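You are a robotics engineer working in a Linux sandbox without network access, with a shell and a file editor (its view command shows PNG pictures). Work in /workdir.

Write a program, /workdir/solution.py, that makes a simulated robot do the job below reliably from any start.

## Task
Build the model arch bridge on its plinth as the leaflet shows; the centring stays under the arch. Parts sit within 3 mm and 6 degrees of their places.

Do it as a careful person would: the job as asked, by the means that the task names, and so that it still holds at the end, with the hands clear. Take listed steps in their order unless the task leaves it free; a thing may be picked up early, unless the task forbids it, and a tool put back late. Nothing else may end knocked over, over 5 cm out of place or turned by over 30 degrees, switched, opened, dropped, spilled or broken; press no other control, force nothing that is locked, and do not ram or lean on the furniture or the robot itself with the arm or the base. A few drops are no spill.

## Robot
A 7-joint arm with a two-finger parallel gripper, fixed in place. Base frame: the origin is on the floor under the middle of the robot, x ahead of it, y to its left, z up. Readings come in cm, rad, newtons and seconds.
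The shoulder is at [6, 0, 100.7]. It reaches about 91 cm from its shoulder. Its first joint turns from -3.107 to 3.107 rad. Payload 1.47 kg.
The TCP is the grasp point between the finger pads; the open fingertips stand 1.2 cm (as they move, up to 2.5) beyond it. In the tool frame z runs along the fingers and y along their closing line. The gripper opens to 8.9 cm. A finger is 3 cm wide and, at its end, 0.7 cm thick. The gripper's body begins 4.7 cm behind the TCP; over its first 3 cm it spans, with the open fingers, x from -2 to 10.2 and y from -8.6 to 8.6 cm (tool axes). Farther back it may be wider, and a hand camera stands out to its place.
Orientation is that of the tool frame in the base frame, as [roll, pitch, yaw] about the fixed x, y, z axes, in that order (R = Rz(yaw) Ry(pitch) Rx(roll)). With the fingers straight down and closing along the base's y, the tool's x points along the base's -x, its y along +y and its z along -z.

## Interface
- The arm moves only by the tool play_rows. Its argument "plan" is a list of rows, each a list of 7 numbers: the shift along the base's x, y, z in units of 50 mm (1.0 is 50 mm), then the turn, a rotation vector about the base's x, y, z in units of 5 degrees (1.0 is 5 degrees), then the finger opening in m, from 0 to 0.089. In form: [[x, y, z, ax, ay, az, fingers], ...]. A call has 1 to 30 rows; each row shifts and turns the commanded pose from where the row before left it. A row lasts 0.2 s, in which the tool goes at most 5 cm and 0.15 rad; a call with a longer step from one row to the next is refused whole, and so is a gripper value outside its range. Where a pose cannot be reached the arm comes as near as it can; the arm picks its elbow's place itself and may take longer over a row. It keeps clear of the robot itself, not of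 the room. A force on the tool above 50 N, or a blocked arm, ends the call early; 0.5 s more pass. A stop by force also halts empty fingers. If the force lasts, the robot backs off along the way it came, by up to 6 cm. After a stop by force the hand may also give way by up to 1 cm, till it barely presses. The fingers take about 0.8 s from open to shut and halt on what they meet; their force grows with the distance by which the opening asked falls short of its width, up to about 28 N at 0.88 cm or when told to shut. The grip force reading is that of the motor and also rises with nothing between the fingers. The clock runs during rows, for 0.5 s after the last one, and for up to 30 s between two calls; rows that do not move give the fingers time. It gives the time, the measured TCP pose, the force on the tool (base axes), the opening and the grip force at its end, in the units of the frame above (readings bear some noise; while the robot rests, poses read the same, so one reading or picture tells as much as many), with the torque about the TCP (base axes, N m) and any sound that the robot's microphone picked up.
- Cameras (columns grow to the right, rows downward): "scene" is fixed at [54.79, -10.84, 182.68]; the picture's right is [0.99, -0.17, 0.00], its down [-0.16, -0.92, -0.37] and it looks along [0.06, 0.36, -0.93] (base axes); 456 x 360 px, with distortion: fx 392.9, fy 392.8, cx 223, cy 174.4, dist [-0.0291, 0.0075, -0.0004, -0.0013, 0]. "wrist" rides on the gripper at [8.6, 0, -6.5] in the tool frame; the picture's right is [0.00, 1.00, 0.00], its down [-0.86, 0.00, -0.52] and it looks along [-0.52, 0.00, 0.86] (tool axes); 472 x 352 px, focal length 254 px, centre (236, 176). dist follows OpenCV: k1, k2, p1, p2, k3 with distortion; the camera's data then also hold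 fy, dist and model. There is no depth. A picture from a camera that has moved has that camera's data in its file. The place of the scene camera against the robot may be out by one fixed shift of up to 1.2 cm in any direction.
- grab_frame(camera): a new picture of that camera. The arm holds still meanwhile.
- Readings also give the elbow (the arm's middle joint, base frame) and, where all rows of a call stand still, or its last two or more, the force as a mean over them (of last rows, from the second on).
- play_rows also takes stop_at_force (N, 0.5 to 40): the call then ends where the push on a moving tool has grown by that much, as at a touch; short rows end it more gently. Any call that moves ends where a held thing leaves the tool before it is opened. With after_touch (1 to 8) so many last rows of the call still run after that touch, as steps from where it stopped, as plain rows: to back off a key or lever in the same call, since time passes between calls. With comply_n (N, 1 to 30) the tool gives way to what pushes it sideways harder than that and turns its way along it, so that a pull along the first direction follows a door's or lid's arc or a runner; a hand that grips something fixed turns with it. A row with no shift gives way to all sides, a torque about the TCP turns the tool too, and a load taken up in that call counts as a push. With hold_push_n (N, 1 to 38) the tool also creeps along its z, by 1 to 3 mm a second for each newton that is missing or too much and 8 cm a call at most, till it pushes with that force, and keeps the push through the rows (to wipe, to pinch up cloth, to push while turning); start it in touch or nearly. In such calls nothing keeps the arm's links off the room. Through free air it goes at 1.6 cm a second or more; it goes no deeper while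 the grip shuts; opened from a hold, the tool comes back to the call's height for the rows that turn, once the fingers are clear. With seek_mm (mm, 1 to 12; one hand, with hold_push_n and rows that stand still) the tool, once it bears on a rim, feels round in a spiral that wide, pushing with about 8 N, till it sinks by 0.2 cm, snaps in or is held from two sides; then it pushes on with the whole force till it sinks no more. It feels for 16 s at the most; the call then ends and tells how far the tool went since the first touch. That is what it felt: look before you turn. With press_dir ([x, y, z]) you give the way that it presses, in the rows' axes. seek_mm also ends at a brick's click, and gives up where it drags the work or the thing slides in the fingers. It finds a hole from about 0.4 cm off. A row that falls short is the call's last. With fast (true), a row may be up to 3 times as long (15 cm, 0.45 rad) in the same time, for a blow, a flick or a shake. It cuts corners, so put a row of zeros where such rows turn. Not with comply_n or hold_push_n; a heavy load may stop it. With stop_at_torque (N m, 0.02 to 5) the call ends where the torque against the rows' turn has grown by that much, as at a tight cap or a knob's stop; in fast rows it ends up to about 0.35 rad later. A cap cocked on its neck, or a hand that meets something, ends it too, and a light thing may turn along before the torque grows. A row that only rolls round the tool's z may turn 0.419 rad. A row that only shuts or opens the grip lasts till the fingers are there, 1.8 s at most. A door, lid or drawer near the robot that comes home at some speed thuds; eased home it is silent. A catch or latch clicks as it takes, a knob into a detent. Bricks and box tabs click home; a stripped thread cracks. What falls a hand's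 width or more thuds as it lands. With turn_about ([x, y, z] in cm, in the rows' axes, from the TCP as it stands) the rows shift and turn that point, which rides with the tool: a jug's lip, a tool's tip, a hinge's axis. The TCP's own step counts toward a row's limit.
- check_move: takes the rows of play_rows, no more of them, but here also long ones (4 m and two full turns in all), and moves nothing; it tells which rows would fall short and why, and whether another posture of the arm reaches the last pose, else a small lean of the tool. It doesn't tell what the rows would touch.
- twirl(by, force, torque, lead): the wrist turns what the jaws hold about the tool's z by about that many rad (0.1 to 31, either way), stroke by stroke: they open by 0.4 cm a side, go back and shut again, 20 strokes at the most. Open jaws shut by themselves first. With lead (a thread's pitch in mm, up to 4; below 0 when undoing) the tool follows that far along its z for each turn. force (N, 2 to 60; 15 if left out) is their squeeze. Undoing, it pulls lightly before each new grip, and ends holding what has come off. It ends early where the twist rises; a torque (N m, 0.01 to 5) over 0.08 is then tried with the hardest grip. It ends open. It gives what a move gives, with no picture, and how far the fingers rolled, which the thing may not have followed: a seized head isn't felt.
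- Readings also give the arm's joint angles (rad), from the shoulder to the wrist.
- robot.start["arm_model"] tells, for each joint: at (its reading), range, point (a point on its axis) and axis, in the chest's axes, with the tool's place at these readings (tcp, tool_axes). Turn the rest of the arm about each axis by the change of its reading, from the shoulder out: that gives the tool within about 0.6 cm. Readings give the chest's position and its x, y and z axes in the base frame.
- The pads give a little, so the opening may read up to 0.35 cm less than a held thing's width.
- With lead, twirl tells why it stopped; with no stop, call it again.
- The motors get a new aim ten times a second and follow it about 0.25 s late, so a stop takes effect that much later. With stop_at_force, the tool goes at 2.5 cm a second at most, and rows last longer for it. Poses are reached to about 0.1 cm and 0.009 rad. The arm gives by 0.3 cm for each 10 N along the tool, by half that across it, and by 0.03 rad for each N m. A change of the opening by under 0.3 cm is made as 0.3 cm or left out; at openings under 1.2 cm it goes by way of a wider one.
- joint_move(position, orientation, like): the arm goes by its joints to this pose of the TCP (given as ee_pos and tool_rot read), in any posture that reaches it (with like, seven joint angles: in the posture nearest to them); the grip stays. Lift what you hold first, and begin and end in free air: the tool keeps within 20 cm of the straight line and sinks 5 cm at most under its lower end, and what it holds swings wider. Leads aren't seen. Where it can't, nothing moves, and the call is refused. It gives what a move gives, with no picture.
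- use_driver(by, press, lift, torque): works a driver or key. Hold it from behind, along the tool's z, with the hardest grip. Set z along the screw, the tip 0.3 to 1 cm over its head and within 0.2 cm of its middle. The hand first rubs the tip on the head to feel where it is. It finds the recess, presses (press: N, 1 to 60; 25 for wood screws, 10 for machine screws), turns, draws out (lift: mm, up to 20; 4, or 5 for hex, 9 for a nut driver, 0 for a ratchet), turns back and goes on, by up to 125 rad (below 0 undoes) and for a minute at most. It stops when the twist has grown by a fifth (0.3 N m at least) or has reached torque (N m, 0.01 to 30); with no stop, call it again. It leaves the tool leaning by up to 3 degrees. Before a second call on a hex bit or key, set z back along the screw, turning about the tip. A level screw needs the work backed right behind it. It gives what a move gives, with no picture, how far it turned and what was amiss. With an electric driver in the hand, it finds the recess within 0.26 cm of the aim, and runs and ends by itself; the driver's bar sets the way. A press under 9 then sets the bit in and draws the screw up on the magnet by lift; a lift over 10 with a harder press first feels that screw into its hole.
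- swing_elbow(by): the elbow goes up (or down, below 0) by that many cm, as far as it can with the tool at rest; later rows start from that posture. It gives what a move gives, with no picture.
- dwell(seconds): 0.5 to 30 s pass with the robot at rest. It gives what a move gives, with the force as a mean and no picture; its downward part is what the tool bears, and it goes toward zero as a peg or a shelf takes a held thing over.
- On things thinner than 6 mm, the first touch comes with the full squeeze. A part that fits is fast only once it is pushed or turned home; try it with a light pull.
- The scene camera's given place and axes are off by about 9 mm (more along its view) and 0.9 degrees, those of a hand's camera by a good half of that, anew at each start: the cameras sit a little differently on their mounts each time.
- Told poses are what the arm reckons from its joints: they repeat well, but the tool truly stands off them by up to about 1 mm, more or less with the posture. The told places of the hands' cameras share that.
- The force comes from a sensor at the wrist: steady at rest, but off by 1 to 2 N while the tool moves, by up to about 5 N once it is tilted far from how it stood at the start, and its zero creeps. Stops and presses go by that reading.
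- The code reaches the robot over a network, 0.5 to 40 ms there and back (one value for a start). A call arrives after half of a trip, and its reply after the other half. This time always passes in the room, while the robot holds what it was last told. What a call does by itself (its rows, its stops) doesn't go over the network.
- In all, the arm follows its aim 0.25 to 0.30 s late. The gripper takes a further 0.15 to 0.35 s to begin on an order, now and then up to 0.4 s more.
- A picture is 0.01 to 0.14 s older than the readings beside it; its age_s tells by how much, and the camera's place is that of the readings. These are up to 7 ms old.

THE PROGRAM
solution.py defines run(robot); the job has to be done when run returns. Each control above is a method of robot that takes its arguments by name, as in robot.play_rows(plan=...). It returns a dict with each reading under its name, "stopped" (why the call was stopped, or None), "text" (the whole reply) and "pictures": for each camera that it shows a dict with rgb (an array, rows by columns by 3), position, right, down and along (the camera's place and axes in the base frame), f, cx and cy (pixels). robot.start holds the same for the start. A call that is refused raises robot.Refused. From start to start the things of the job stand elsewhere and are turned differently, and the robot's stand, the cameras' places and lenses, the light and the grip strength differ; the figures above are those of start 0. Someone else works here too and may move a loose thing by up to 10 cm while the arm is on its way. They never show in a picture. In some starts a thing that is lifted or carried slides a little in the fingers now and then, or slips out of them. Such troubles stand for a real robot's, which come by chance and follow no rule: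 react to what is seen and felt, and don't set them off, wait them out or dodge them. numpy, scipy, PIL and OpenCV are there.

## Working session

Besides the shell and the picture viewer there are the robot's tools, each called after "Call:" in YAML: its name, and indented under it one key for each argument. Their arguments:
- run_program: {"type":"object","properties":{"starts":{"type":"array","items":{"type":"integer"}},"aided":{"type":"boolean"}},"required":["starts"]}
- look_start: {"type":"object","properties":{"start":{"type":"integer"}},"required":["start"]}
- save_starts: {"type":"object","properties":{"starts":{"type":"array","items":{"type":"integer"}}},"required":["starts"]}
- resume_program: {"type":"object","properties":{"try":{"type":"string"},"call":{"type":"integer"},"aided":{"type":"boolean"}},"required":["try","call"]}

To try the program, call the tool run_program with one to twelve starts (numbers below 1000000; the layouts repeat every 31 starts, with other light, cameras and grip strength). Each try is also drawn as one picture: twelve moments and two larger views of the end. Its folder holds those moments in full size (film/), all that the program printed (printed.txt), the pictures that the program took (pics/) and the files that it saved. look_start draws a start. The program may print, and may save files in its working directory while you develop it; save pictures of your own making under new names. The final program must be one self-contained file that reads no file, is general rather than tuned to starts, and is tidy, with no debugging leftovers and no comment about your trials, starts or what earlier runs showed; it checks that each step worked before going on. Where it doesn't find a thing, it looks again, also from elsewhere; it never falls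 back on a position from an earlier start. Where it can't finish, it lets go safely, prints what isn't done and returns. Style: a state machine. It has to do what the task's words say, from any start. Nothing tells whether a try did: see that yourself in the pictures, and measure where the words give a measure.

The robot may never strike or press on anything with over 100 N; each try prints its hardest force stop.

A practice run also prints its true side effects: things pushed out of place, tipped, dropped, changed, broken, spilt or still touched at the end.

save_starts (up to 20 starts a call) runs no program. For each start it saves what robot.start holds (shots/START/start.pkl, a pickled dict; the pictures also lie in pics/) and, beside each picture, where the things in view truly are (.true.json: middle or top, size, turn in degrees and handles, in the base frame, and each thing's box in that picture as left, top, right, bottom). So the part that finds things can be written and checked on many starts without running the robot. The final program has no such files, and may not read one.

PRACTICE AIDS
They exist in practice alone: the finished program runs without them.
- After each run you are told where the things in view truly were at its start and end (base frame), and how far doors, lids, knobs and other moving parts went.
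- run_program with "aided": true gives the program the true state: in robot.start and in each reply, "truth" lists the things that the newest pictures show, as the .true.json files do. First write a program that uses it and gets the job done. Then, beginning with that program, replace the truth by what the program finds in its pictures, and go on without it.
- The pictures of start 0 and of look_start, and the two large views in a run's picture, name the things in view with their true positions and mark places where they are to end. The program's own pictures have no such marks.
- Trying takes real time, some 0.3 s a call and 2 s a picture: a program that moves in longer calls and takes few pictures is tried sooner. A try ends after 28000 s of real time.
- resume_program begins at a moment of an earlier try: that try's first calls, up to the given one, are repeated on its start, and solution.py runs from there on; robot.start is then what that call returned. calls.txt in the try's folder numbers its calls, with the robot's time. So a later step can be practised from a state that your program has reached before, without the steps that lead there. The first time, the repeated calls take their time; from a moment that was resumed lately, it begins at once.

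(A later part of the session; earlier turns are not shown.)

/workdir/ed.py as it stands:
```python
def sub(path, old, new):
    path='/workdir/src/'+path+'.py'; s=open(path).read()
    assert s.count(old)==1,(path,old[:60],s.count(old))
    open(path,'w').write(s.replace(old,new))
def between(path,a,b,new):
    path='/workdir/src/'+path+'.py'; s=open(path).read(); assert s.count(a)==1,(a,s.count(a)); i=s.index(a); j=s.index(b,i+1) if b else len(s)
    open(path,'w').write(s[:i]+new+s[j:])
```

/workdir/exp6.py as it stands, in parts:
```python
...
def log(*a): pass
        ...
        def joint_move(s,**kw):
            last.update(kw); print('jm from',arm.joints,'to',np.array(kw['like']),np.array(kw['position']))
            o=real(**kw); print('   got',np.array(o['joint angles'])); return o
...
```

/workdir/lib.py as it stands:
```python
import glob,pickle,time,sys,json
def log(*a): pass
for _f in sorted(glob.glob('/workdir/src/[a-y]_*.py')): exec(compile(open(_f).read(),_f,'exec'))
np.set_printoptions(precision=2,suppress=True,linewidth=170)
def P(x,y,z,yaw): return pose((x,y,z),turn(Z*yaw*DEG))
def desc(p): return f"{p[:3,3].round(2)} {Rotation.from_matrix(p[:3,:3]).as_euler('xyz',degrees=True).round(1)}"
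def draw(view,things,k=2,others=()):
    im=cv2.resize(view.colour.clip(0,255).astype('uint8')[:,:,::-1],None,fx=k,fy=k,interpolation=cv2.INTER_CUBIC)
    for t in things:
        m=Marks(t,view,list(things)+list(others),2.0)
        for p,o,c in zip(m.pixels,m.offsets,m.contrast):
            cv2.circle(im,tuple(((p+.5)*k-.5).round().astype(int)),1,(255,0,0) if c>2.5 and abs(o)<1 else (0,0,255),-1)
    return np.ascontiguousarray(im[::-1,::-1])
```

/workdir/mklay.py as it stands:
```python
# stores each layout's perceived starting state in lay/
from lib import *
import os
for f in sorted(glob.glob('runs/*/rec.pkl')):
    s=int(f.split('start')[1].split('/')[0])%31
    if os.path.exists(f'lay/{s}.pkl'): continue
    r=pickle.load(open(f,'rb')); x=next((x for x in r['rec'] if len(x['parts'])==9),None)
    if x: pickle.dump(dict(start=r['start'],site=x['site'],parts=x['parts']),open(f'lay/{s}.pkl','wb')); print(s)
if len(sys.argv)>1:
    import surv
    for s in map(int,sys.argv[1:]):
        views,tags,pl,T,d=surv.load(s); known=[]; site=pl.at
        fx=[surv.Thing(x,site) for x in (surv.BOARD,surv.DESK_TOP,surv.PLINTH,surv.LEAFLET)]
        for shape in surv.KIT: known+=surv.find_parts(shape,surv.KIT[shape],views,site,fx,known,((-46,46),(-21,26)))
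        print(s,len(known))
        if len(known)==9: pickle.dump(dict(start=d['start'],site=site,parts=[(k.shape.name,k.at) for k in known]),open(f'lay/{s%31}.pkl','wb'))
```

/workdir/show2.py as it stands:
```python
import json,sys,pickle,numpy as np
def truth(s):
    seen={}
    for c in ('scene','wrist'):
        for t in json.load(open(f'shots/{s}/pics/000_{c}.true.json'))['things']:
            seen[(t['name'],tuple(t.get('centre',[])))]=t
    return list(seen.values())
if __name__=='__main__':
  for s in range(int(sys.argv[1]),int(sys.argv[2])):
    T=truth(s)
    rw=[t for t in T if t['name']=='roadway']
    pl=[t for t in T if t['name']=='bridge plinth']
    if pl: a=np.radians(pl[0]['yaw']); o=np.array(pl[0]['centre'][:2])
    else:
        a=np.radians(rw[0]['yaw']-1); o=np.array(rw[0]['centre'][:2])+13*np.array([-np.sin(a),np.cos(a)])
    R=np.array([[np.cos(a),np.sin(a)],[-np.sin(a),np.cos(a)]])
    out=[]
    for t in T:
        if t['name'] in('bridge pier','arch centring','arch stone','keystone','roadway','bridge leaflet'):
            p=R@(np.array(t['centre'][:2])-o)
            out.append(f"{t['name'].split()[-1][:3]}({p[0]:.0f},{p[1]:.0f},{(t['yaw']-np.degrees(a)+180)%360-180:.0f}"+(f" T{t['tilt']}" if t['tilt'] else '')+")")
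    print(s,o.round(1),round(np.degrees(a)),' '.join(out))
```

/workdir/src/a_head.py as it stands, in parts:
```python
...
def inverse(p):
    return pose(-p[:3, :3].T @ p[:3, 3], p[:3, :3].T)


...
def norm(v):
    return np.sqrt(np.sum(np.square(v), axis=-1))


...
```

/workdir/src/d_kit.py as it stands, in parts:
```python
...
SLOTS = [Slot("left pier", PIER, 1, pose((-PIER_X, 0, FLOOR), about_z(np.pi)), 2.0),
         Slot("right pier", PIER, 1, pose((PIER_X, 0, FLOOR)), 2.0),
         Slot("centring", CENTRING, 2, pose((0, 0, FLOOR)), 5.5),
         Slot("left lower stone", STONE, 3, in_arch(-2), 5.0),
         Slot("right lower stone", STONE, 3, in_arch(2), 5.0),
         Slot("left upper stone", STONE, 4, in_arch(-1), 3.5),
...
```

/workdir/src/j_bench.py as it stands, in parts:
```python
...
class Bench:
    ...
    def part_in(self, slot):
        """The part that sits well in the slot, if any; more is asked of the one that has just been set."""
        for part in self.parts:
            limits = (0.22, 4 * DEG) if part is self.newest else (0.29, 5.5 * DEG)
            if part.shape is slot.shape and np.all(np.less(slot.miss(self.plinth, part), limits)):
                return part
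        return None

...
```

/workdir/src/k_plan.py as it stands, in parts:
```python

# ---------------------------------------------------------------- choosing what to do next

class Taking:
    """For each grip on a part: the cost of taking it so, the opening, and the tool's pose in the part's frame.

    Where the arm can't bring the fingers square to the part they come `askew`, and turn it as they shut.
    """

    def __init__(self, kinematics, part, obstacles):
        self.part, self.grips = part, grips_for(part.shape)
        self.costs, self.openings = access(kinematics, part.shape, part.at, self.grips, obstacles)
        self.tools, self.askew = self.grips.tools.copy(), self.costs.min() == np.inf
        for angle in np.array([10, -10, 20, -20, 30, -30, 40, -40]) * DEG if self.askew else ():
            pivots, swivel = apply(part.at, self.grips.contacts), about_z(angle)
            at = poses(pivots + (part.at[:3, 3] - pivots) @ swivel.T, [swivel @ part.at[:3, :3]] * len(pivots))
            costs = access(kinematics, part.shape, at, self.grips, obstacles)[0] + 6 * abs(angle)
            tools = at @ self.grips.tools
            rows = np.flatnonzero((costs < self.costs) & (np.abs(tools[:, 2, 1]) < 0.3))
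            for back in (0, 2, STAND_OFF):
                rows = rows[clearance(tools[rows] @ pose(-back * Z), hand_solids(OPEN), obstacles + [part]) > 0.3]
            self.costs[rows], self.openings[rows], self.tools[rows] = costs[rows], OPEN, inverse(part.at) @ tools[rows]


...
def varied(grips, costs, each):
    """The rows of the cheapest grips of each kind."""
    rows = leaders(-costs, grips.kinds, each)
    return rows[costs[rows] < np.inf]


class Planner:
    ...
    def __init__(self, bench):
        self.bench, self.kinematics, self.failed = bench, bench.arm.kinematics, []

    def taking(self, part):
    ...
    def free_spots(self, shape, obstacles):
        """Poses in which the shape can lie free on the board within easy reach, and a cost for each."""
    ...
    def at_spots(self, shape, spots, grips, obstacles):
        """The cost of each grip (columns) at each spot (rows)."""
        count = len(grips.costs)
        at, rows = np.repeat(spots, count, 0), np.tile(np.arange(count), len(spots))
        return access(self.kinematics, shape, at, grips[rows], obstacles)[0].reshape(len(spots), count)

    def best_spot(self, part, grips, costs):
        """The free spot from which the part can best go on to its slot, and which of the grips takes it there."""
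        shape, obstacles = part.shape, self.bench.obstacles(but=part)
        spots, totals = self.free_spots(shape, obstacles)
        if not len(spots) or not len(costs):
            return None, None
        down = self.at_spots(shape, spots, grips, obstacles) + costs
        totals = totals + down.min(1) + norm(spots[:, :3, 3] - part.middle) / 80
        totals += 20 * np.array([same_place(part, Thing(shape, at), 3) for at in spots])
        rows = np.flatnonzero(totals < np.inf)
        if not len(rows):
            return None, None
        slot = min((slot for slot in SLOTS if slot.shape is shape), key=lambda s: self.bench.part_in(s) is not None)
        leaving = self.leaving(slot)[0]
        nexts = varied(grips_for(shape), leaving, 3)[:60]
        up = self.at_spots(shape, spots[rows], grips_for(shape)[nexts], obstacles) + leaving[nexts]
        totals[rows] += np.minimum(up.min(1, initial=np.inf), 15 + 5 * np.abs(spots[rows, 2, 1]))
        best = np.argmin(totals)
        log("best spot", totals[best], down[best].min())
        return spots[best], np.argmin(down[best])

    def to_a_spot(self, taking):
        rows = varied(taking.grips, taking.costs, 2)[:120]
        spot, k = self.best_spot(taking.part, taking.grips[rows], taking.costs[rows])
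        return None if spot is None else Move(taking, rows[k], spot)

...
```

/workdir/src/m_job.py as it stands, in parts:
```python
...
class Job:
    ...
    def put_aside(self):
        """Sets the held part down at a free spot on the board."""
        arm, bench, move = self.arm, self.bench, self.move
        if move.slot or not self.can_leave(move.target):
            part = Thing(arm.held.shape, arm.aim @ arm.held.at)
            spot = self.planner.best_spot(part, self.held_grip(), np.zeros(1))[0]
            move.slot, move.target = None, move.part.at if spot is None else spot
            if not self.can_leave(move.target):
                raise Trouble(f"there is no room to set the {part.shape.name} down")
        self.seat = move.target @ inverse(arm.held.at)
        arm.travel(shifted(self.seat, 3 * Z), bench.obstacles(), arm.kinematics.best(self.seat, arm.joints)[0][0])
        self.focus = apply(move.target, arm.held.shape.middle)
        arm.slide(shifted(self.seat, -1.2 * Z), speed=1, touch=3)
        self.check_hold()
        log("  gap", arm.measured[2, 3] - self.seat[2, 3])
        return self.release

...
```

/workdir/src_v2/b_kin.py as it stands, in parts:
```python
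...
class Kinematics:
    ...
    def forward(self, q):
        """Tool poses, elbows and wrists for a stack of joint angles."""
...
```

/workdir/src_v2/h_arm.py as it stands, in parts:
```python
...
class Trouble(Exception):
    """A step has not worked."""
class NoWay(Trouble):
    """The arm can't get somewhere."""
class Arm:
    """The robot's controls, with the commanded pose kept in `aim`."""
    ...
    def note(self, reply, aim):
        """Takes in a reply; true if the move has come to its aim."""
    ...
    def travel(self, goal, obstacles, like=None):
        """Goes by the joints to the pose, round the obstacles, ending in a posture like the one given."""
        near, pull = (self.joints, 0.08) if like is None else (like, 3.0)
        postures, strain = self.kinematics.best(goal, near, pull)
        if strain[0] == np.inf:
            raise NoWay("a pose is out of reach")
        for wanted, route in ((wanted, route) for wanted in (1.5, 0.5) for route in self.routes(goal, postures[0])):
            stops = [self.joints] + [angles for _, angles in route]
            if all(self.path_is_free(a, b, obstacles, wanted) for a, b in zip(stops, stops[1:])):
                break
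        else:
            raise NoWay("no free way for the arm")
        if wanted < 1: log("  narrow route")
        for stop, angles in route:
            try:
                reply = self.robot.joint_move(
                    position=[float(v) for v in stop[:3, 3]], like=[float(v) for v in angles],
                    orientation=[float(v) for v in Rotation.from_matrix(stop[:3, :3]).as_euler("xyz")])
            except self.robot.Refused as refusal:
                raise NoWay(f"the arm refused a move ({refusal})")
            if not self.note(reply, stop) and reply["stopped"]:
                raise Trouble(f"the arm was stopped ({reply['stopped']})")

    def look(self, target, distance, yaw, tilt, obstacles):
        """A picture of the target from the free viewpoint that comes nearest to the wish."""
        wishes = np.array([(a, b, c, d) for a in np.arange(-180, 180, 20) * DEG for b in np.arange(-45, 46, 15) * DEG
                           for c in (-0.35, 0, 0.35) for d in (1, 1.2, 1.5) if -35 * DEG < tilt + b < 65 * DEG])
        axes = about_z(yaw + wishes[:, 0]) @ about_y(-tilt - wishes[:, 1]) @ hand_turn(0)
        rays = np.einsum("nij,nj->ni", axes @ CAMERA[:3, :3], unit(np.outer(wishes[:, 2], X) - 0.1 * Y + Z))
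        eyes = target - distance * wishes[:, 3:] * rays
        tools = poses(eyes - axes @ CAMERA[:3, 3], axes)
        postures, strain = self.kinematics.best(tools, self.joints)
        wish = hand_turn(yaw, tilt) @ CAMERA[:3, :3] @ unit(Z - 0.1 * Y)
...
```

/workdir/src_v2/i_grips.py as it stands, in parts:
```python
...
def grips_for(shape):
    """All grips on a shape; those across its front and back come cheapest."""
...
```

Call:
resume_program:
  try: "013_start1"
  call: 196
  aided: true

```text
start 1: the program ran to its end; ended at 363 s after 12 calls; force stops 0; side effects: arch stone is still touched; picture: runs/014_start1/film.png
truly, at the start (base frame, cm): bridge pier middle [68.3, 19.9, 86.8], turned -90.0 degrees; bridge pier middle [68.4, -26.8, 86.8], turned -70.0 degrees; arch centring middle [58.0, 25.1, 84.7], turned -101.0 degrees; arch stone middle [45.5, 28.0, 82.9], turned -17.0 degrees; arch stone middle [50.2, 17.3, 82.9], turned -12.0 degrees; arch stone middle [55.8, -33.9, 82.9], turned 0.0 degrees; arch stone middle [62.1, -35.9, 82.3], turned 178.0 degrees; keystone middle [57.5, -21.2, 83.1], turned -74.0 degrees; roadway middle [48.0, -0.5, 82.4], turned -89.0 degrees; model board middle [58.0, -0.5, 80.7], turned -90.0 degrees; bridge plinth middle [61.0, -0.5, 82.3], turned -90.0 degrees
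truly, at the end (base frame, cm): bridge pier middle [61.0, 9.6, 88.0], turned 90.0 degrees; bridge pier middle [60.9, -10.5, 88.0], turned -91.0 degrees; arch centring middle [61.0, -0.5, 85.9], turned 89.0 degrees; arch stone middle [61.1, 6.0, 87.5], turned -90.0 degrees; arch stone middle [54.0, 7.2, 98.4], turned 93.0 degrees; arch stone middle [55.8, -33.9, 82.9], turned 0.0 degrees; arch stone middle [62.1, -35.9, 82.3], turned 178.0 degrees; keystone middle [57.5, -21.2, 83.1], turned -74.0 degrees; roadway middle [48.0, -0.5, 82.4], turned -89.0 degrees; bridge plinth middle [61.0, -0.5, 82.3], turned -91.0 degrees; model board middle [58.0, -0.5, 80.7], turned -90.0 degrees; bridge leaflet middle [83.0, -0.5, 93.3], turned -90.0 degrees
truly, parts that move: label printer print key slides from 0 (shut) to 3 (open) mm: -0 at the start, -0 to -0 on the way, -0 at the end
joints [ 0.32  0.26  0.46  2.14  2.17 -0.67  1.71] posture [-0.36  0.39  0.13  1.73  0.29  1.11 -1.93]
jm from [ 0.32  0.26  0.46  2.14  2.17 -0.67  1.71] to [ 0.21  0.12  0.5   1.88  2.52 -0.89  1.23] [48.23 17.86 99.88]
   got [ 0.18  0.12  0.54  1.88  2.52 -0.89  1.24]
jm from [ 0.18  0.12  0.54  1.88  2.52 -0.89  1.24] to [-0.21 -0.4   0.24  2.65  2.1   0.53 -1.05] [52.4   5.45 99.88]
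the arm refused a move (it found no way there; nothing moved)
  ok [ 0.14  0.07  0.51  1.96  2.47 -0.75  1.01] got [ 0.13  0.07  0.52  1.96  2.48 -0.75  1.02] [50.41 16.15 99.79] None
  ok [ 0.1   0.02  0.48  2.03  2.43 -0.61  0.78] got [ 0.08  0.02  0.5   2.04  2.43 -0.61  0.79] [52.3  14.38 99.76] None
  ok [ 0.06 -0.03  0.45  2.11  2.39 -0.47  0.55] got [ 0.05 -0.03  0.46  2.11  2.38 -0.47  0.57] [53.78 12.65 99.82] None
  ok [ 0.02 -0.08  0.42  2.19  2.35 -0.32  0.32] got [ 0.03 -0.09  0.42  2.19  2.31 -0.33  0.37] [54.84 11.01 99.91] None
  ok [-0.02 -0.14  0.39  2.26  2.31 -0.18  0.09] got [ 0.05 -0.14  0.34  2.28  2.24 -0.19  0.16] [55.46  9.51 99.99] None
  ok [-0.05 -0.19  0.36  2.34  2.26 -0.04 -0.14] got [-0.1  -0.19  0.4   2.35  2.26 -0.03 -0.13] [ 55.65   8.2  100.05] None
  ok [-0.09 -0.24  0.33  2.42  2.22  0.1  -0.37] got [-0.12 -0.24  0.35  2.42  2.22  0.11 -0.36] [ 55.41   7.11 100.06] None
  ok [-0.13 -0.29  0.3   2.49  2.18  0.25 -0.6 ] got [-0.17 -0.3   0.34  2.5   2.19  0.25 -0.58] [ 54.78   6.27 100.03] None
  ok [-0.17 -0.35  0.27  2.57  2.14  0.39 -0.82] got [-0.17 -0.35  0.27  2.57  2.13  0.39 -0.82] [53.76  5.71 99.96] None
  ok [-0.21 -0.4   0.24  2.65  2.1   0.53 -1.05] got [-0.22 -0.4   0.24  2.65  2.1   0.53 -1.06] [52.4   5.45 99.88] None
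```

```bash
cd /workdir && python - <<'EOF'
from ed import *
sub('h_arm','''        for stop, angles in route:
            try:
                reply = self.robot.joint_move(
                    position=[float(v) for v in stop[:3, 3]], like=[float(v) for v in angles],
                    orientation=[float(v) for v in Rotation.from_matrix(stop[:3, :3]).as_euler("xyz")])
            except self.robot.Refused as refusal:
                raise NoWay(f"the arm refused a move ({refusal})")
            if not self.note(reply, stop) and reply["stopped"]:
                raise Trouble(f"the arm was stopped ({reply['stopped']})")
''','''        for stop, angles in route:
            self.swing(stop, angles)

    def swing(self, stop, angles, halvings=3):
        """One move by the joints; where it is refused, the same path is gone in halves."""
        try:
            reply = self.robot.joint_move(
                position=[float(v) for v in stop[:3, 3]], like=[float(v) for v in angles],
                orientation=[float(v) for v in Rotation.from_matrix(stop[:3, :3]).as_euler("xyz")])
        except self.robot.Refused as refusal:
            log("  refused", halvings, self.joints, angles)
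            if not halvings:
                raise NoWay(f"the arm refused a move ({refusal})")
            middle = (self.joints + angles) / 2
            self.swing(self.kinematics.forward(middle)[0][0], middle, halvings - 1)
            return self.swing(stop, angles, halvings - 1)
        if not self.note(reply, stop) and reply["stopped"]:
            raise Trouble(f"the arm was stopped ({reply['stopped']})")
''')
EOF
export OMP_NUM_THREADS=1; python mklay.py; ls lay; grep MOVE runs/013_start19/log.txt | head -8 | cut -c1-250; grep found runs/013_start19/log.txt | cut -c1-150 | head -12; grep MOVE runs/013_start16/log.txt | head -8 | cut -c1-250;  grep MOVE runs/013_start26/log.txt | head -5 | cut -c1-250
```

```text
16
19
26
3
0.pkl
1.pkl
10.pkl
11.pkl
12.pkl
13.pkl
16.pkl
19.pkl
2.pkl
21.pkl
26.pkl
3.pkl
4.pkl
5.pkl
6.pkl
7.pkl
8.pkl
9.pkl
MOVE pier mid[23.42  4.84  5.38] rpy[-0.4  0.5 96.3] err[-0.03 -0.11  0.04] -> left pier kind 52 open 6.2 | z[-0.03  0.33 -0.94] x[-0.1  0.9  0.3] tcp[23.4  5.2  8. ] | z[-0.34  0.   -0.94] x[-0.9  0.   0.3] tcp[-10.3   0.    9.1]
MOVE pier mid[-30.54  17.84   0.82] rpy[-89.4   0.4 -26.1] err[ 0.33 -0.12  0.18] -> pier mid[24.   5.   2.2] rpy[-90.   0. -90.] err[ 27.49 -20.7   -4.34] kind 129 open 5.9 | z[ 0.15  0.32 -0.94] x[0.4 0.8 0.4] tcp[-28.9  17.9   3.1] | z[ 0.34 -0.  
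MOVE pier mid[24.03  5.02  2.25] rpy[-89.9   0.  -89.9] err[ 0.03 -0.02  0.01] -> pier mid[24.   5.   2.2] rpy[-90.  -0. -30.] err[-0.01 -0.   -0.04] kind 128 open 5.9 | z[ 0.18  0.   -0.98] x[1.  0.  0.2] tcp[24.6  3.6  4.5] | z[ 0.09  0.15 -0.98] x
MOVE pier mid[27.05  5.63  2.27] rpy[-89.5   0.4 -90.5] err[-0.01 -0.03  0.02] -> pier mid[24.   5.   2.2] rpy[-90.   0. -90.] err[-2.61  1.7  -0.04] kind 165 open 5.9 | z[ 0.35  0.   -0.94] x[-0.9  0.  -0.3] tcp[27.8  4.1  4.5] | z[ 0.34 -0.   -0.94
MOVE pier mid[24.11  5.11  2.28] rpy[-90.2   0.2 -90. ] err[ 0.05 -0.01  0.04] -> pier mid[24.   3.   2.2] rpy[-90.  -0. -60.] err[-1.53 -1.41 -0.04] kind 164 open 5.9 | z[ 0.17  0.   -0.99] x[-1.   0.  -0.2] tcp[24.7  3.6  4.5] | z[ 0.15  0.09 -0.98
MOVE pier mid[24.07  3.12  2.27] rpy[-89.9   0.5 -60.3] err[0.   0.02 0.02] -> pier mid[24.   5.   2.2] rpy[-90.   0. -90.] err[ 1.29  1.4  -0.04] kind 128 open 5.9 | z[ 0.15  0.09 -0.98] x[0.9 0.5 0.2] tcp[25.3  2.1  4.5] | z[ 0.17 -0.   -0.98] x[ 1
MOVE pier mid[24.06  5.03  2.28] rpy[-90.1   0.2 -90.3] err[ 0.06 -0.03  0.04] -> pier mid[24.   3.   2.2] rpy[-90.  -0. -60.] err[-1.43 -1.41 -0.04] kind 164 open 5.9 | z[ 0.17  0.   -0.99] x[-1.   0.  -0.2] tcp[24.7  3.6  4.5] | z[ 0.15  0.09 -0.98
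MOVE pier mid[24.12  3.1   2.27] rpy[-89.8   0.4 -60.4] err[ 0.03 -0.02  0.03] -> pier mid[24.   5.   2.2] rpy[-90.   0. -90.] err[ 1.29  1.4  -0.04] kind 128 open 5.9 | z[ 0.15  0.09 -0.98] x[0.9 0.5 0.2] tcp[25.4  2.1  4.5] | z[ 0.17 -0.   -0.98] x
found roadway mid[ -0.01 -13.05   0.94] rpy[   0.8    0.1 -179. ] err[-0.03  0.05  0.06]
found pier mid[23.42  4.84  5.38] rpy[-0.4  0.5 96.3] err[-0.03 -0.11  0.04]
found pier mid[-30.7   17.77   0.75] rpy[-89.6   0.2 -25.7] err[ 0.17 -0.06  0.11]
found centring mid[-20.42   0.44   3.2 ] rpy[ 0.2 -0.  89.1] err[-0.    0.05  0.05]
found keystone mid[28.22 -5.23  1.65] rpy[ -0.5   0.6 164. ] err[-0.    0.    0.01]
found arch stone mid[-29.04 -12.63   1.35] rpy[-0.3  0.9 -5.7] err[-0.06  0.07  0.03]
found arch stone mid[ 29.42 -14.32   1.38] rpy[-0.3 -0.5 11.4] err[-0.02 -0.05 -0.06]
found arch stone mid[-22.23 -11.51   1.37] rpy[ -0.5   1.1 -33.7] err[-0.07  0.02  0.03]
found arch stone mid[ 17.69 -11.17   1.42] rpy[-0.2  1.  80.2] err[-0.04  0.    0.  ]
found pier mid[27.05  5.63  2.27] rpy[-89.5   0.4 -90.5] err[-0.01 -0.03  0.02]
MOVE pier mid[-22.61   6.33   5.29] rpy[   0.1    0.4 -112.2] err[-0.02  0.04  0.1 ] -> right pier kind 55 open 6.2 | z[ 0.07  0.17 -0.98] x[-0.4 -0.9 -0.2] tcp[-22.8   5.8   8.2] | z[-0.17  0.   -0.98] x[ 1.  -0.  -0.2] tcp[10.5  0.   9.4]
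MOVE pier mid[24.1  18.81  0.72] rpy[-90.    0.1  33.5] err[-0.07  0.07 -0.06] -> pier mid[-24.    5.    2.2] rpy[-90.   0.  90.] err[-20.46  27.68  -4.19] kind 232 open 8.9 | ASKEW z[-0.31  0.7  -0.64] x[-0.3  0.6  0.8] tcp[26.9 14.2  2.8] | z[-0.77
MOVE pier mid[-24.07   5.04   2.14] rpy[-89.9  -0.   89.8] err[-0.08  0.06  0.05] -> pier mid[-26.    3.    2.2] rpy[-90.   0. 120.] err[-2.88 -0.02  0.13] kind 164 open 5.9 | z[-0.17  0.   -0.98] x[ 1.  -0.  -0.2] tcp[-24.7   6.5   4.4] | z[-0.15 -0
MOVE pier mid[-25.98   2.88   2.17] rpy[-90.7  -0.1 120. ] err[-0.05 -0.02  0.1 ] -> pier mid[-24.    5.    5.3] rpy[ 0.  0. 90.] err[2.86 0.08 3.21] kind 125 open 5.1 | z[ 0.31  0.18 -0.94] x[-0.8 -0.5 -0.4] tcp[-28.    3.4   5.4] | z[-0.94  0.   -0
MOVE pier mid[-24.02   5.05   5.21] rpy[-0.1  0.1 90.9] err[-0.02  0.03  0.02] -> left pier kind 53 open 6.2 | z[-0.    0.17 -0.99] x[-0.   1.   0.2] tcp[-24.    5.6   8.9] | z[-0.17  0.   -0.98] x[-1.   0.   0.2] tcp[-10.5  -0.1  10.2]
MOVE centring mid[-24.44  -3.49   3.16] rpy[   0.3    0.3 -177.3] err[ 0.04 -0.02  0.1 ] -> centring kind 54 open 6.2 | z[ 0.01 -0.01 -1.  ] x[-1. -0. -0.] tcp[-24.5  -3.5   6.1] | z[-0.  0. -1.] x[-1.  0.  0.] tcp[-0.  -0.1  7.3]
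MOVE arch stone mid[23.59  2.92  1.36] rpy[  0.4  -0.1 -86.6] err[-0.05 -0.01 -0.08] -> right lower stone kind 57 open 6.2 | z[-0.02  0.5  -0.87] x[ 0.1 -0.9 -0.5] tcp[23.7  1.3  3.5] | z[-0.31  0.   -0.95] x[-1.   0.   0.3] tcp[7.  0.1 8.7]
MOVE arch stone mid[21.93 -1.02  1.83] rpy[  4.  -78.1 146.2] err[-0.11  0.07  0.01] -> right lower stone kind 26 open 6.2 | z[ 0.02 -0.03 -1.  ] x[ 0.9 -0.5  0. ] tcp[22.5 -1.3  3.1] | z[ 0.53 -0.01 -0.85] x[ 0.8 -0.   0.5] tcp[6.3 0.  7.5]
MOVE pier mid[-23.61   6.77   5.34] rpy[ -0.2   0.2 -85.3] err[0.07 0.01 0.21] -> left pier kind 18 open 6.2 | z[-0.  0. -1.] x[-0.1  1.   0. ] tcp[-23.5   6.2   9.5] | z[-0.  0. -1.] x[ 1. -0. -0.] tcp[-10.6   0.   10.6]
MOVE pier mid[28.57 19.08  0.78] rpy[-90.   -0.6  38. ] err[0.02 0.05 0.14] -> pier mid[-24.    5.    2.2] rpy[-90.   0. -90.] err[-6.36 13.34 -4.14] kind 267 open 8.8 | z[-0.39  0.51 -0.77] x[ 0.5 -0.6 -0.6] tcp[31.6 15.1  3. ] | z[ 0.64 -0.   -0.77
MOVE pier mid[-23.91   4.98   2.25] rpy[-89.9   0.8 -90.4] err[-0.01 -0.04  0.21] -> pier mid[ 26.  -13.    5.3] rpy[0. 0. 0.] err[ 16.18 -34.79  -1.2 ] kind 161 open 5.9 | z[-0.34  0.02 -0.94] x[-0.9  0.   0.3] tcp[-22.6   3.5   4.9] | z[ 0.    0.94
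MOVE pier mid[ 26.03 -13.13   5.41] rpy[-0.3  0.   0.2] err[ 0.01 -0.01  0.11] -> right pier kind 54 open 6.2 | z[-0. -0. -1.] x[ 1.  0. -0.] tcp[ 26.6 -13.1   9.6] | z[ 0.  0. -1.] x[ 1. -0.  0.] tcp[10.5  0.1 10.6]
MOVE centring mid[-24.47  -3.6    3.16] rpy[-0.1  1.   3.1] err[ 0.02 -0.01  0.1 ] -> centring kind 18 open 6.2 | z[-0.02 -0.   -1.  ] x[-1.  -0.1  0. ] tcp[-24.4  -3.6   4.9] | z[ 0.  0. -1.] x[-1.  0. -0.] tcp[-0.  -0.   6.1]
```

```bash
cd /workdir && python show2.py 0 31 2>&1 | cut -c1-330 | head -70
```

```text
0 [64.7 28.6] -45 pie(-28,6,-180) pie(37,7,-166 T18) cen(-27,-4,170) sto(-28,-16,83) sto(-21,-12,-3) sto(20,-16,114) sto(23,-7,171) key(31,-3,178) roa(-0,-13,1)
1 [61.  -0.5] -90 pie(-20,7,0) pie(26,7,20) cen(-26,-3,-11) sto(-28,-15,73) sto(-18,-11,78) sto(33,-5,90) sto(35,1,-92 T30) key(21,-4,16) roa(-0,-13,1)
2 [61.2 25.1] -45 pie(-28,11,-125) pie(28,9,-124) cen(-26,-2,-6) sto(-29,-13,-6) sto(-21,-12,24) sto(20,-13,3) sto(37,0,100 T90) key(27,-11,-116) roa(-0,-13,1)
3 [54.1 25.1] -45 pie(-26,9,-178) pie(30,15,-115 T14) cen(-25,-3,3) sto(-29,-13,-6) sto(-18,-12,-17) sto(20,-1,-107) sto(30,-6,-144) key(33,2,175) roa(-0,-13,1)
4 [54.1 32.2] -45 pie(-23,6,164) pie(31,6,-53) cen(-27,-4,17) sto(-29,-13,-6) sto(-20,-13,-3) sto(21,-13,3) sto(28,-14,146) key(20,-4,88) roa(-0,-13,1)
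5 [57.6 21.6] -45 pie(-29,5,-65) pie(29,12,-26) cen(-28,-4,-173) sto(-29,-11,-176) sto(-19,-14,-50) sto(22,-15,107) sto(38,-11,-10 T78) key(21,-4,30) roa(-0,-13,1) lea(0,22,0)
6 [57.6 21.6] -45 pie(-22,4,121) pie(29,20,168 T90) cen(-26,-4,169) sto(-28,-16,69) sto(-20,-15,-5) sto(18,-10,52) sto(35,-11,-50 T28) key(37,0,-14 T78) roa(0,-13,1)
7 [57.6 21.6] -45 pie(-29,5,44) pie(30,8,-38) cen(-24,-4,3) sto(-28,-11,-161) sto(-18,-15,136) sto(22,-5,-2) sto(29,-16,-72) key(32,-2,-166) roa(0,-13,1)
8 [57.6 28.6] -45 pie(-31,7,10) pie(33,7,76) cen(-25,-3,3) sto(-29,-12,-6) sto(-18,-13,101) sto(30,-2,156) sto(34,-14,-10) key(20,-2,-23) roa(-0,-13,1)
9 [54.1 32.2] -45 pie(-21,7,-71) pie(23,6,-146) cen(-28,-5,-171) sto(-27,-16,104) sto(-20,-14,20) sto(21,-13,3) sto(38,-14,-56 T78) key(30,-3,-29) roa(0,-13,1)
10 [57.6 21.6] -45 pie(-33,12,-69) pie(33,8,88) cen(-24,-4,3) sto(-29,-10,-141) sto(-20,-13,-3) sto(20,-16,117) sto(28,-15,-28) key(31,-5,176) roa(-0,-13,1)
11 [57.6 21.6] -45 pie(-22,6,37) pie(25,5,169) cen(-24,-4,3) sto(-29,-13,-6) sto(-22,-14,-92) sto(32,-3,-166) sto(31,-10,-26) key(24,-11,-67) roa(0,-13,1)
12 [57.6 21.6] -45 pie(-27,10,77) pie(32,7,-143) cen(-24,-4,3) sto(-27,-11,163) sto(-20,-13,-3) sto(18,-13,158) sto(33,-7,-130) key(23,-5,-167) roa(-0,-13,1)
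13 [57.6 28.6] -45 pie(-33,11,149) pie(32,8,127) cen(-29,-1,60) sto(-29,-12,-6) sto(-19,-15,-98) sto(31,-2,-176) sto(37,-13,168 T78) key(22,-14,-74) roa(0,-13,1)
14 [57.6 28.6] -45 pie(-23,7,-53) pie(24,7,-171) cen(-25,-3,3) sto(-29,-12,-6) sto(-18,-12,162) sto(19,-10,149) sto(19,-16,93) key(25,-1,90) roa(-0,-13,1) lea(-0,23,-1)
15 [47.  32.2] -45 pie(-27,8,178) pie(33,10,67) cen(-24,-4,3) sto(-26,-12,-92) sto(-18,-13,-127) sto(19,-15,22) sto(32,-4,-75) key(33,-12,19) roa(-0,-13,1)
16 [54.1 39.3] -45 pie(-23,6,-113) pie(24,19,34 T90) cen(-24,-4,3) sto(-30,-10,-76) sto(-19,-10,-76) sto(24,3,-86) sto(23,-12,-171) key(30,-5,34) roa(0,-13,1)
17 [61.2 25.1] -45 pie(-28,5,-180) pie(32,6,150) cen(-20,3,-86) sto(-25,-16,129) sto(-18,-15,-138) sto(18,-13,-17) sto(25,-9,30) key(21,-1,-167) roa(-0,-13,1)
18 [57.6 35.7] -45 pie(-23,5,-105) pie(32,7,173) cen(-25,-3,3) sto(-29,-10,178) sto(-18,-16,72) sto(26,-3,-17) sto(26,-15,-16) key(33,-1,115) roa(-0,-13,1)
19 [57.6 28.6] -45 pie(-31,18,-25 T90) pie(23,5,96) cen(-20,1,-91) sto(-29,-12,-6) sto(-22,-11,-34) sto(18,-11,79) sto(29,-14,-169) key(28,-5,-16) roa(-0,-13,1)
20 [54.1 25.1] -45 pie(-28,10,-151) pie(27,10,-100) cen(-25,-3,3) sto(-29,-13,-6) sto(-22,-15,-159) sto(28,2,-60) sto(29,-16,-52) key(22,-6,23) roa(-0,-13,1)
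21 [50.6 28.6] -45 pie(-28,6,-180) pie(33,6,-175) cen(-25,-3,3) sto(-29,-13,-6) sto(-22,-13,116) sto(20,-15,92) sto(31,-6,7) key(21,-6,132) roa(0,-13,1)
22 [57.6 35.7] -45 pie(-30,5,59) pie(24,6,137) cen(-25,-3,3) sto(-28,-16,93) sto(-19,-11,131) sto(31,-5,-130) sto(23,-12,1) key(30,-16,-97) roa(-0,-13,1)
23 [43.5 35.7] -45 pie(-24,4,70) pie(32,12,-83) cen(-25,-3,3) sto(-30,-11,119) sto(-19,-9,88) sto(22,-6,-140) sto(33,-2,-115) key(26,2,-142) roa(-0,-13,1) lea(0,22,0)
24 [64.7 28.6] -45 pie(-25,6,-123) pie(25,5,-145) cen(-25,-3,3) sto(-27,-12,12) sto(-21,-12,-3) sto(24,-10,-72) sto(32,-15,149) key(38,-2,-10 T78) roa(-0,-13,1)
25 [57.6 14.5] -45 pie(-26,5,93) pie(27,15,-8) cen(-24,-4,3) sto(-25,-13,58) sto(-17,-14,179) sto(20,-3,1) sto(37,-2,-5 T78) key(31,-15,-87) roa(-0,-13,1)
26 [47.  32.2] -45 pie(-24,7,-85) pie(29,19,38 T90) cen(-24,-4,3) sto(-25,-13,105) sto(-18,-15,110) sto(20,-7,71) sto(32,-8,-57) key(27,2,-159) roa(-0,-13,1)
27 [47.  32.2] -45 pie(-30,9,-6) pie(31,6,-137) cen(-30,-2,1) sto(-29,-13,-6) sto(-19,-12,-28) sto(22,-10,-128) sto(33,-14,-168) key(35,-6,-91 T32) roa(-0,-13,1)
28 [61.2 25.1] -45 pie(-29,8,-67) pie(31,11,-52) cen(-25,-3,3) sto(-29,-13,-6) sto(-18,-13,70) sto(28,-13,-1) sto(22,-4,-99) key(31,-6,-61) roa(-0,-13,1)
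29 [61.2 25.1] -45 pie(-19,9,179) pie(33,16,-154) cen(-25,-3,3) sto(-30,-13,159) sto(-27,3,-175) sto(33,-6,13) sto(35,-17,-84 T32) key(21,-8,-4) roa(-0,-13,1)
30 [50.6 28.6] -45 pie(-24,5,-180) pie(20,9,1) cen(-25,-3,3) sto(-29,-16,-80) sto(-19,-11,-108) sto(20,-13,3) sto(33,-11,127) key(28,-4,-75) roa(0,-13,1)
```

```bash
cd /workdir && grep -n "def leaders" -A12 src/*.py && grep -n "def same_place" -A6 src/*.py && python - <<'EOF'
from ed import *
between('k_plan','    def best_spot(','    def to_a_spot(','''    def best_spot(self, part, grips, costs):
        """The free spot from which the part can best go on to its slot, and which of the grips takes it there."""
        shape, obstacles = part.shape, self.bench.obstacles(but=part)
        spots, stays = self.free_spots(shape, obstacles)
        if not len(spots) or not len(costs):
            return None, None
        slots = [slot for slot in SLOTS if slot.shape is shape]
        slots = [slot for slot in slots if not self.bench.part_in(slot)] or slots
        leaving = np.min([self.leaving(slot)[0] for slot in slots if slot.step == slots[0].step], axis=0)
        lasts = varied(grips_for(shape), leaving, 2)
        down, up = (self.at_spots(shape, spots, some, obstacles) for some in (grips, grips_for(shape)[lasts]))
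        onward, table = np.min(up + leaving[lasts], axis=1, initial=40), np.hstack([down, up])
        for _ in range(2):
            by_grip = np.min(table + (stays + onward)[:, None], axis=0)
            onward = np.minimum(onward, np.min(table + by_grip, axis=1) + REGRIP)
        totals = stays + onward + np.min(down + costs, axis=1) + norm(spots[:, :3, 3] - part.middle) / 80
        for used in self.visited + [part.at]:
            totals += 4 * (np.abs(spots - used)[:, :3, :3].max((1, 2)) < 0.2) * (norm((spots - used)[:, :3, 3]) < 3)
        best = np.argmin(totals)
        log("best spot", totals[best], onward[best], np.min(down[best] + costs), len(spots), table.shape[1])
        return (spots[best], np.argmin(down[best] + costs)) if totals[best] < np.inf else (None, None)

''')
sub('k_plan','''        self.bench, self.kinematics, self.failed = bench, bench.arm.kinematics, []
''','''        self.bench, self.kinematics = bench, bench.arm.kinematics
        self.failed = []          # tool poses at which taking a part has failed
        self.visited = []         # poses at which a part has been set aside
''')
sub('k_plan','''class Taking:''','''REGRIP = 2.0                  # the cost of setting a part down once more


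class Taking:''')
sub('k_plan','''# ---------------------------------------------------------------- choosing what to do next

REGRIP''','''# ---------------------------------------------------------------- choosing what to do next

REGRIP''')
sub('m_job','''        self.seat = move.target @ inverse(arm.held.at)
        arm.travel(''','''        self.seat = move.target @ inverse(arm.held.at)
        self.planner.visited.append(move.target)
        arm.travel(''')
EOF
cat ed.py; export OMP_NUM_THREADS=1; (timeout 550 python t_fake.py 19 16 -v > v/f1.txt 2>&1 &  timeout 550 python t_fake.py 26 6 -v > v/f2.txt 2>&1; wait); cat v/f1.txt v/f2.txt | grep -v table | cut -c1-200
```

```text
src/f_parts.py:77:def leaders(scores, groups, each):
src/f_parts.py-78-    """The indices of the best `each` of every group, the best first."""
src/f_parts.py-79-    order = np.lexsort((-scores, groups))
src/f_parts.py-80-    order = order[np.arange(len(order)) - np.searchsorted(groups[order], groups[order]) < each]
src/f_parts.py-81-    return order[np.argsort(-scores[order])]
src/f_parts.py-82-
src/f_parts.py-83-
src/f_parts.py-84-def guess_poses(shape, views, masks, site, ground, places, random):
src/f_parts.py-85-    """Likely poses of the shape with its middle near the places, by a search that narrows round the best."""
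src/f_parts.py-86-    rests = shape.resting_turns()
src/f_parts.py-87-    rests = np.concatenate([rests, [np.eye(3)] * 3])
src/f_parts.py-88-
src/f_parts.py-89-    def fresh(around, spread, count):
src/f_parts.py:9:def same_place(a, b, tolerance=0.3):
src/f_parts.py-10-    """Whether two things of one shape take up the same room."""
src/f_parts.py-11-    ours, theirs = apply(a.at, a.shape.corners), apply(b.at, b.shape.corners)
src/f_parts.py-12-    return norm(ours[:, None] - theirs).min(1).max() < tolerance
src/f_parts.py-13-
src/f_parts.py-14-
src/f_parts.py-15-class Ground:
def sub(path, old, new):
    path='/workdir/src/'+path+'.py'; s=open(path).read()
    assert s.count(old)==1,(path,old[:60],s.count(old))
    open(path,'w').write(s.replace(old,new))
def between(path,a,b,new):
    path='/workdir/src/'+path+'.py'; s=open(path).read(); assert s.count(a)==1,(a,s.count(a)); i=s.index(a); j=s.index(b,i+1) if b else len(s)
    open(path,'w').write(s[:i]+new+s[j:])
layout 19
   pier[23, 5, 5]>left pier k52 t19/20
   best spot 7.635095494819807 4.223472922569769 2.2191129922060027 152 124
   pier[-31, 18, 1]>[-28, -3, 2][ 0. -1.  0.] k165 t20/20
   pier[-28, -3, 2]>right pier k158 t49/39
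   tring[-20, 0, 3]>centring k19 t10/9
   stone[-29, -13, 1]>right lower stone k15 t28/18
   stone[-22, -12, 1]>left lower stone k15 t28/17
   stone[29, -14, 1]>right upper stone k54 t0/24
   stone[18, -11, 1]>left upper stone k55 t11/13
   stone[28, -5, 2]>keystone k54 t0/0
   adway[0, -13, 1]>roadway k18 t0/0
The bridge stands.
   moves 10 troubles 0 time 425 | pier[-31, 18, 1]>[-28, -3, 2][ 0. -1.  0.] k165 t20/20
   cpu 62
layout 16
   pier[-23, 6, 5]>right pier k55 t10/10
   best spot 50.13599935611899 40.0 8.763254047785498 74 112
   pier[24, 19, 1]>[-24, 5, 2][ 0. -1.  0.] k232 t50/50 ASKEW10
   best spot 43.97590189900276 40.0 2.66615850677894 74 166
   pier[-24, 5, 2]>[-24, 5, 2][-0. -1.  0.] k163 t0/0
   best spot 3.6702380474586755 0.18410723069601848 3.4586308167626574 74 143
   pier[-24, 5, 2]>[-24, 5, 5][0. 0. 1.] k124 t29/59
   pier[-24, 5, 5]>left pier k19 t10/9
   tring[-25, -3, 3]>centring k18 t0/0
   stone[24, 3, 1]>left lower stone k57 t29/17
   stone[-30, -10, 1]>right lower stone k15 t29/18
   stone[23, -12, 1]>left upper stone k18 t0/23
   stone[-19, -10, 1]>right upper stone k18 t0/24
   stone[30, -5, 2]>keystone k18 t1/0
   adway[0, -13, 1]>roadway k54 t0/0
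The bridge stands.
   moves 12 troubles 0 time 497 | pier[24, 19, 1]>[-24, 5, 2][ 0. -1.  0.] k232 t50/50 ASKEW10 ; pier[-24, 5, 2]>[-24, 5, 2][-0. -1.  0.] k163 t0/0 ; pier[-24, 5, 2]>[-24, 5, 5][0. 0. 1.] k124 t29/59
   cpu 59
layout 26
   pier[-24, 7, 5]>left pier k18 t0/0
   best spot 47.918710548883936 40.0 6.380839911075293 88 129
   pier[29, 19, 1]>[-24, 5, 2][ 0. -1.  0.] k267 t40/39
   best spot 6.141719253978892 0.10064965044106697 4.766072942325119 88 165
   pier[-24, 5, 2]>[22, -13, 5][-0. -0.  1.] k161 t20/70
   pier[22, -13, 5]>right pier k54 t0/0
   tring[-24, -4, 3]>centring k54 t0/0
   stone[20, -7, 1]>left lower stone k15 t27/17
   stone[-25, -13, 1]>right lower stone k57 t30/18
   stone[32, -8, 1]>left upper stone k54 t0/23
   stone[-18, -15, 1]>right upper stone k18 t0/24
   stone[27, 2, 2]>keystone k18 t0/0
   adway[0, -13, 1]>roadway k54 t0/0
The bridge stands.
   moves 11 troubles 0 time 467 | pier[29, 19, 1]>[-24, 5, 2][ 0. -1.  0.] k267 t40/39 ; narrow ; pier[-24, 5, 2]>[22, -13, 5][-0. -0.  1.] k161 t20/70 ; narrow
   cpu 71
layout 6
   pier[-23, 4, 5]>left pier k54 t0/0
   best spot 48.521176675890075 40.0 7.646436575735553 210 101
   pier[29, 20, 1]>[24, -1, 2][-0.  1.  0.] k240 t50/49 ASKEW9
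   best spot 3.7817783122874946 0.11071838187813607 3.5871604892110516 210 159
   pier[24, -1, 2]>[24, -1, 5][-0. -0.  1.] k146 t10/79
   pier[24, -1, 5]>right pier k18 t0/0
   tring[-26, -5, 3]>centring k18 t0/0
   stone[18, -10, 1]>right lower stone k15 t29/18
   best spot 7.669892775709453 2.827082584773345 4.124760532871057 360 80
   stone[35, -11, 1]>[-22, -5, 1][-0. -0.  1.] k251 t21/29
   stone[-20, -15, 1]>left lower stone k15 t29/17
   stone[-22, -5, 1]>left upper stone k54 t0/23
   stone[-28, -16, 1]>right upper stone k54 t0/24
   best spot 7.11691116186104 3.2051615070816535 2.617198492555824 360 42
   stone[37, 0, 0]>[-28, -1, 2][1.  0.  0.2] k29 t32/32
   stone[-28, -1, 2]>keystone k56 t57/20
   adway[0, -13, 1]>roadway k18 t0/0
The bridge stands.
   moves 13 troubles 0 time 512 | pier[29, 20, 1]>[24, -1, 2][-0.  1.  0.] k240 t50/49 ASKEW9 ; pier[24, -1, 2]>[24, -1, 5][-0. -0.  1.] k146 t10/79 ; stone[35, -11, 1]>[-22, -5, 1][-0. -0.  1.] k251 
   cpu 86
```

```bash
cd /workdir && python - <<'EOF'
from ed import *
between('k_plan','    def best_spot(','    def to_a_spot(','''    def best_spot(self, part, grips, costs):
        """The free spot from which the part can best go on to its slot, and which of the grips takes it there."""
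        shape, obstacles = part.shape, self.bench.obstacles(but=part)
        spots, stays = self.free_spots(shape, obstacles)
        if not len(spots) or not len(costs):
            return None, None
        slots = [slot for slot in SLOTS if slot.shape is shape]
        slots = [slot for slot in slots if not self.bench.part_in(slot)] or slots
        leaving = np.min([self.leaving(slot)[0] for slot in slots if slot.step == slots[0].step], axis=0)
        down, every = self.at_spots(shape, spots, grips, obstacles), grips_for(shape)
        arriving = stays + np.min(down + costs, axis=1) + norm(spots[:, :3, 3] - part.middle) / 80
        for used in self.visited + [part.at]:
            arriving += 4 * (norm((spots - used)[:, :3, :3]).max(1) < 0.2) * (norm((spots - used)[:, :3, 3]) < 3)
        if arriving.min() == np.inf:
            return None, None
        for more in (0, 3):
            rows = np.union1d(varied(every, leaving, 2), varied(every, every.costs, more))
            table = self.at_spots(shape, spots, every[rows], obstacles)
            onward, table = np.min(table + leaving[rows], axis=1, initial=NO_WAY), np.hstack([table, down])
            for _ in range(2):
                by_grip = np.min(table + (stays + onward)[:, None], axis=0)
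                onward = np.minimum(onward, np.min(table + by_grip, axis=1) + REGRIP)
            best = np.argmin(arriving + onward)
            log("best spot", arriving[best], onward[best], len(spots), table.shape[1])
            if onward[best] < NO_WAY:
                break
        return spots[best], np.argmin(down[best] + costs)

''')
sub('k_plan','''REGRIP = 2.0                  # the cost of setting a part down once more
''','''REGRIP = 2.0                  # the cost of setting a part down once more
NO_WAY = 40.0                 # the cost of a spot from which no way on is known
''')
EOF
export OMP_NUM_THREADS=1; (timeout 550 python t_fake.py 19 16 -v > v/f1.txt 2>&1 &  timeout 550 python t_fake.py 26 6 -v > v/f2.txt 2>&1; wait); cat v/f1.txt v/f2.txt | grep -v "table\|>.* stone k" | cut -c1-160
```

```text
layout 19
   pier[23, 5, 5]>left pier k52 t19/20
   best spot 3.411622572250038 4.223472922569769 152 124
   pier[-31, 18, 1]>[-28, -3, 2][ 0. -1.  0.] k165 t20/20
   pier[-28, -3, 2]>right pier k158 t49/39
   tring[-20, 0, 3]>centring k19 t10/9
   stone[28, -5, 2]>keystone k54 t0/0
   adway[0, -13, 1]>roadway k18 t0/0
The bridge stands.
   moves 10 troubles 0 time 425 | pier[-31, 18, 1]>[-28, -3, 2][ 0. -1.  0.] k165 t20/20
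   cpu 54
layout 16
   pier[-23, 6, 5]>right pier k55 t10/10
   best spot 10.135999356118987 40.0 74 112
   best spot 10.135999356118987 40.0 74 651
   pier[24, 19, 1]>[-24, 5, 2][ 0. -1.  0.] k232 t50/50 ASKEW10
   best spot 3.9759018990027606 40.0 74 166
   best spot 5.664727899940271 6.218037969966318 74 705
   pier[-24, 5, 2]>[-22, 5, 2][-0. -1.  0.] k227 t0/0
   best spot 3.3570583269970427 0.18410723069601848 74 157
   pier[-22, 5, 2]>[-24, 5, 5][0. 0. 1.] k158 t50/39
   pier[-24, 5, 5]>left pier k19 t10/9
   tring[-25, -3, 3]>centring k18 t0/0
   stone[30, -5, 2]>keystone k18 t1/0
   adway[0, -13, 1]>roadway k54 t0/0
The bridge stands.
   moves 12 troubles 0 time 505 | pier[24, 19, 1]>[-24, 5, 2][ 0. -1.  0.] k232 t50/50 ASKEW10 ; pier[-24, 5, 2]>[-22, 5, 2][-0. -1.  0.] k227 t0/0 ; pier[-22, 
   cpu 84
layout 26
   pier[-24, 7, 5]>left pier k18 t0/0
   best spot 7.918710548883936 40.0 88 129
   best spot 7.918710548883936 12.355852480177306 88 667
   pier[29, 19, 1]>[-24, 5, 2][ 0. -1.  0.] k267 t40/39
   best spot 6.041069603537825 0.10064965044106697 88 165
   pier[-24, 5, 2]>[22, -13, 5][-0. -0.  1.] k161 t20/70
   pier[22, -13, 5]>right pier k54 t0/0
   tring[-24, -4, 3]>centring k54 t0/0
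   stone[27, 2, 2]>keystone k18 t0/0
   adway[0, -13, 1]>roadway k54 t0/0
The bridge stands.
   moves 11 troubles 0 time 467 | pier[29, 19, 1]>[-24, 5, 2][ 0. -1.  0.] k267 t40/39 ; narrow ; pier[-24, 5, 2]>[22, -13, 5][-0. -0.  1.] k161 t20/70 ; narrow
   cpu 81
layout 6
   pier[-23, 4, 5]>left pier k54 t0/0
   best spot 8.521176675890077 40.0 210 101
   best spot 9.078905353790843 6.492885441104185 210 643
   pier[29, 20, 1]>[-24, 5, 2][0. 1. 0.] k240 t50/49 ASKEW9
put_aside: no free way for the arm
put_aside: no free way for the arm
put_aside: no free way for the arm
put_aside: no free way for the arm
put_aside: no free way for the arm
put_aside: no free way for the arm
put_aside: no free way for the arm
put_aside: no free way for the arm
put_aside: no free way for the arm
put_aside: no free way for the arm
put_aside: no free way for the arm
put_aside: no free way for the arm
put_aside: no free way for the arm
put_aside: no free way for the arm
put_aside: no free way for the arm
put_aside: no free way for the arm
put_aside: no free way for the arm
put_aside: no free way for the arm
put_aside: no free way for the arm
put_aside: no free way for the arm
put_aside: no free way for the arm
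Not done: right pier, centring, left lower stone, right lower stone, left upper stone, right upper stone, keystone, roadway
   moves 1 troubles 21 time 126 | pier[29, 20, 1]>[-24, 5, 2][0. 1. 0.] k240 t50/49 ASKEW9
   cpu 45
```

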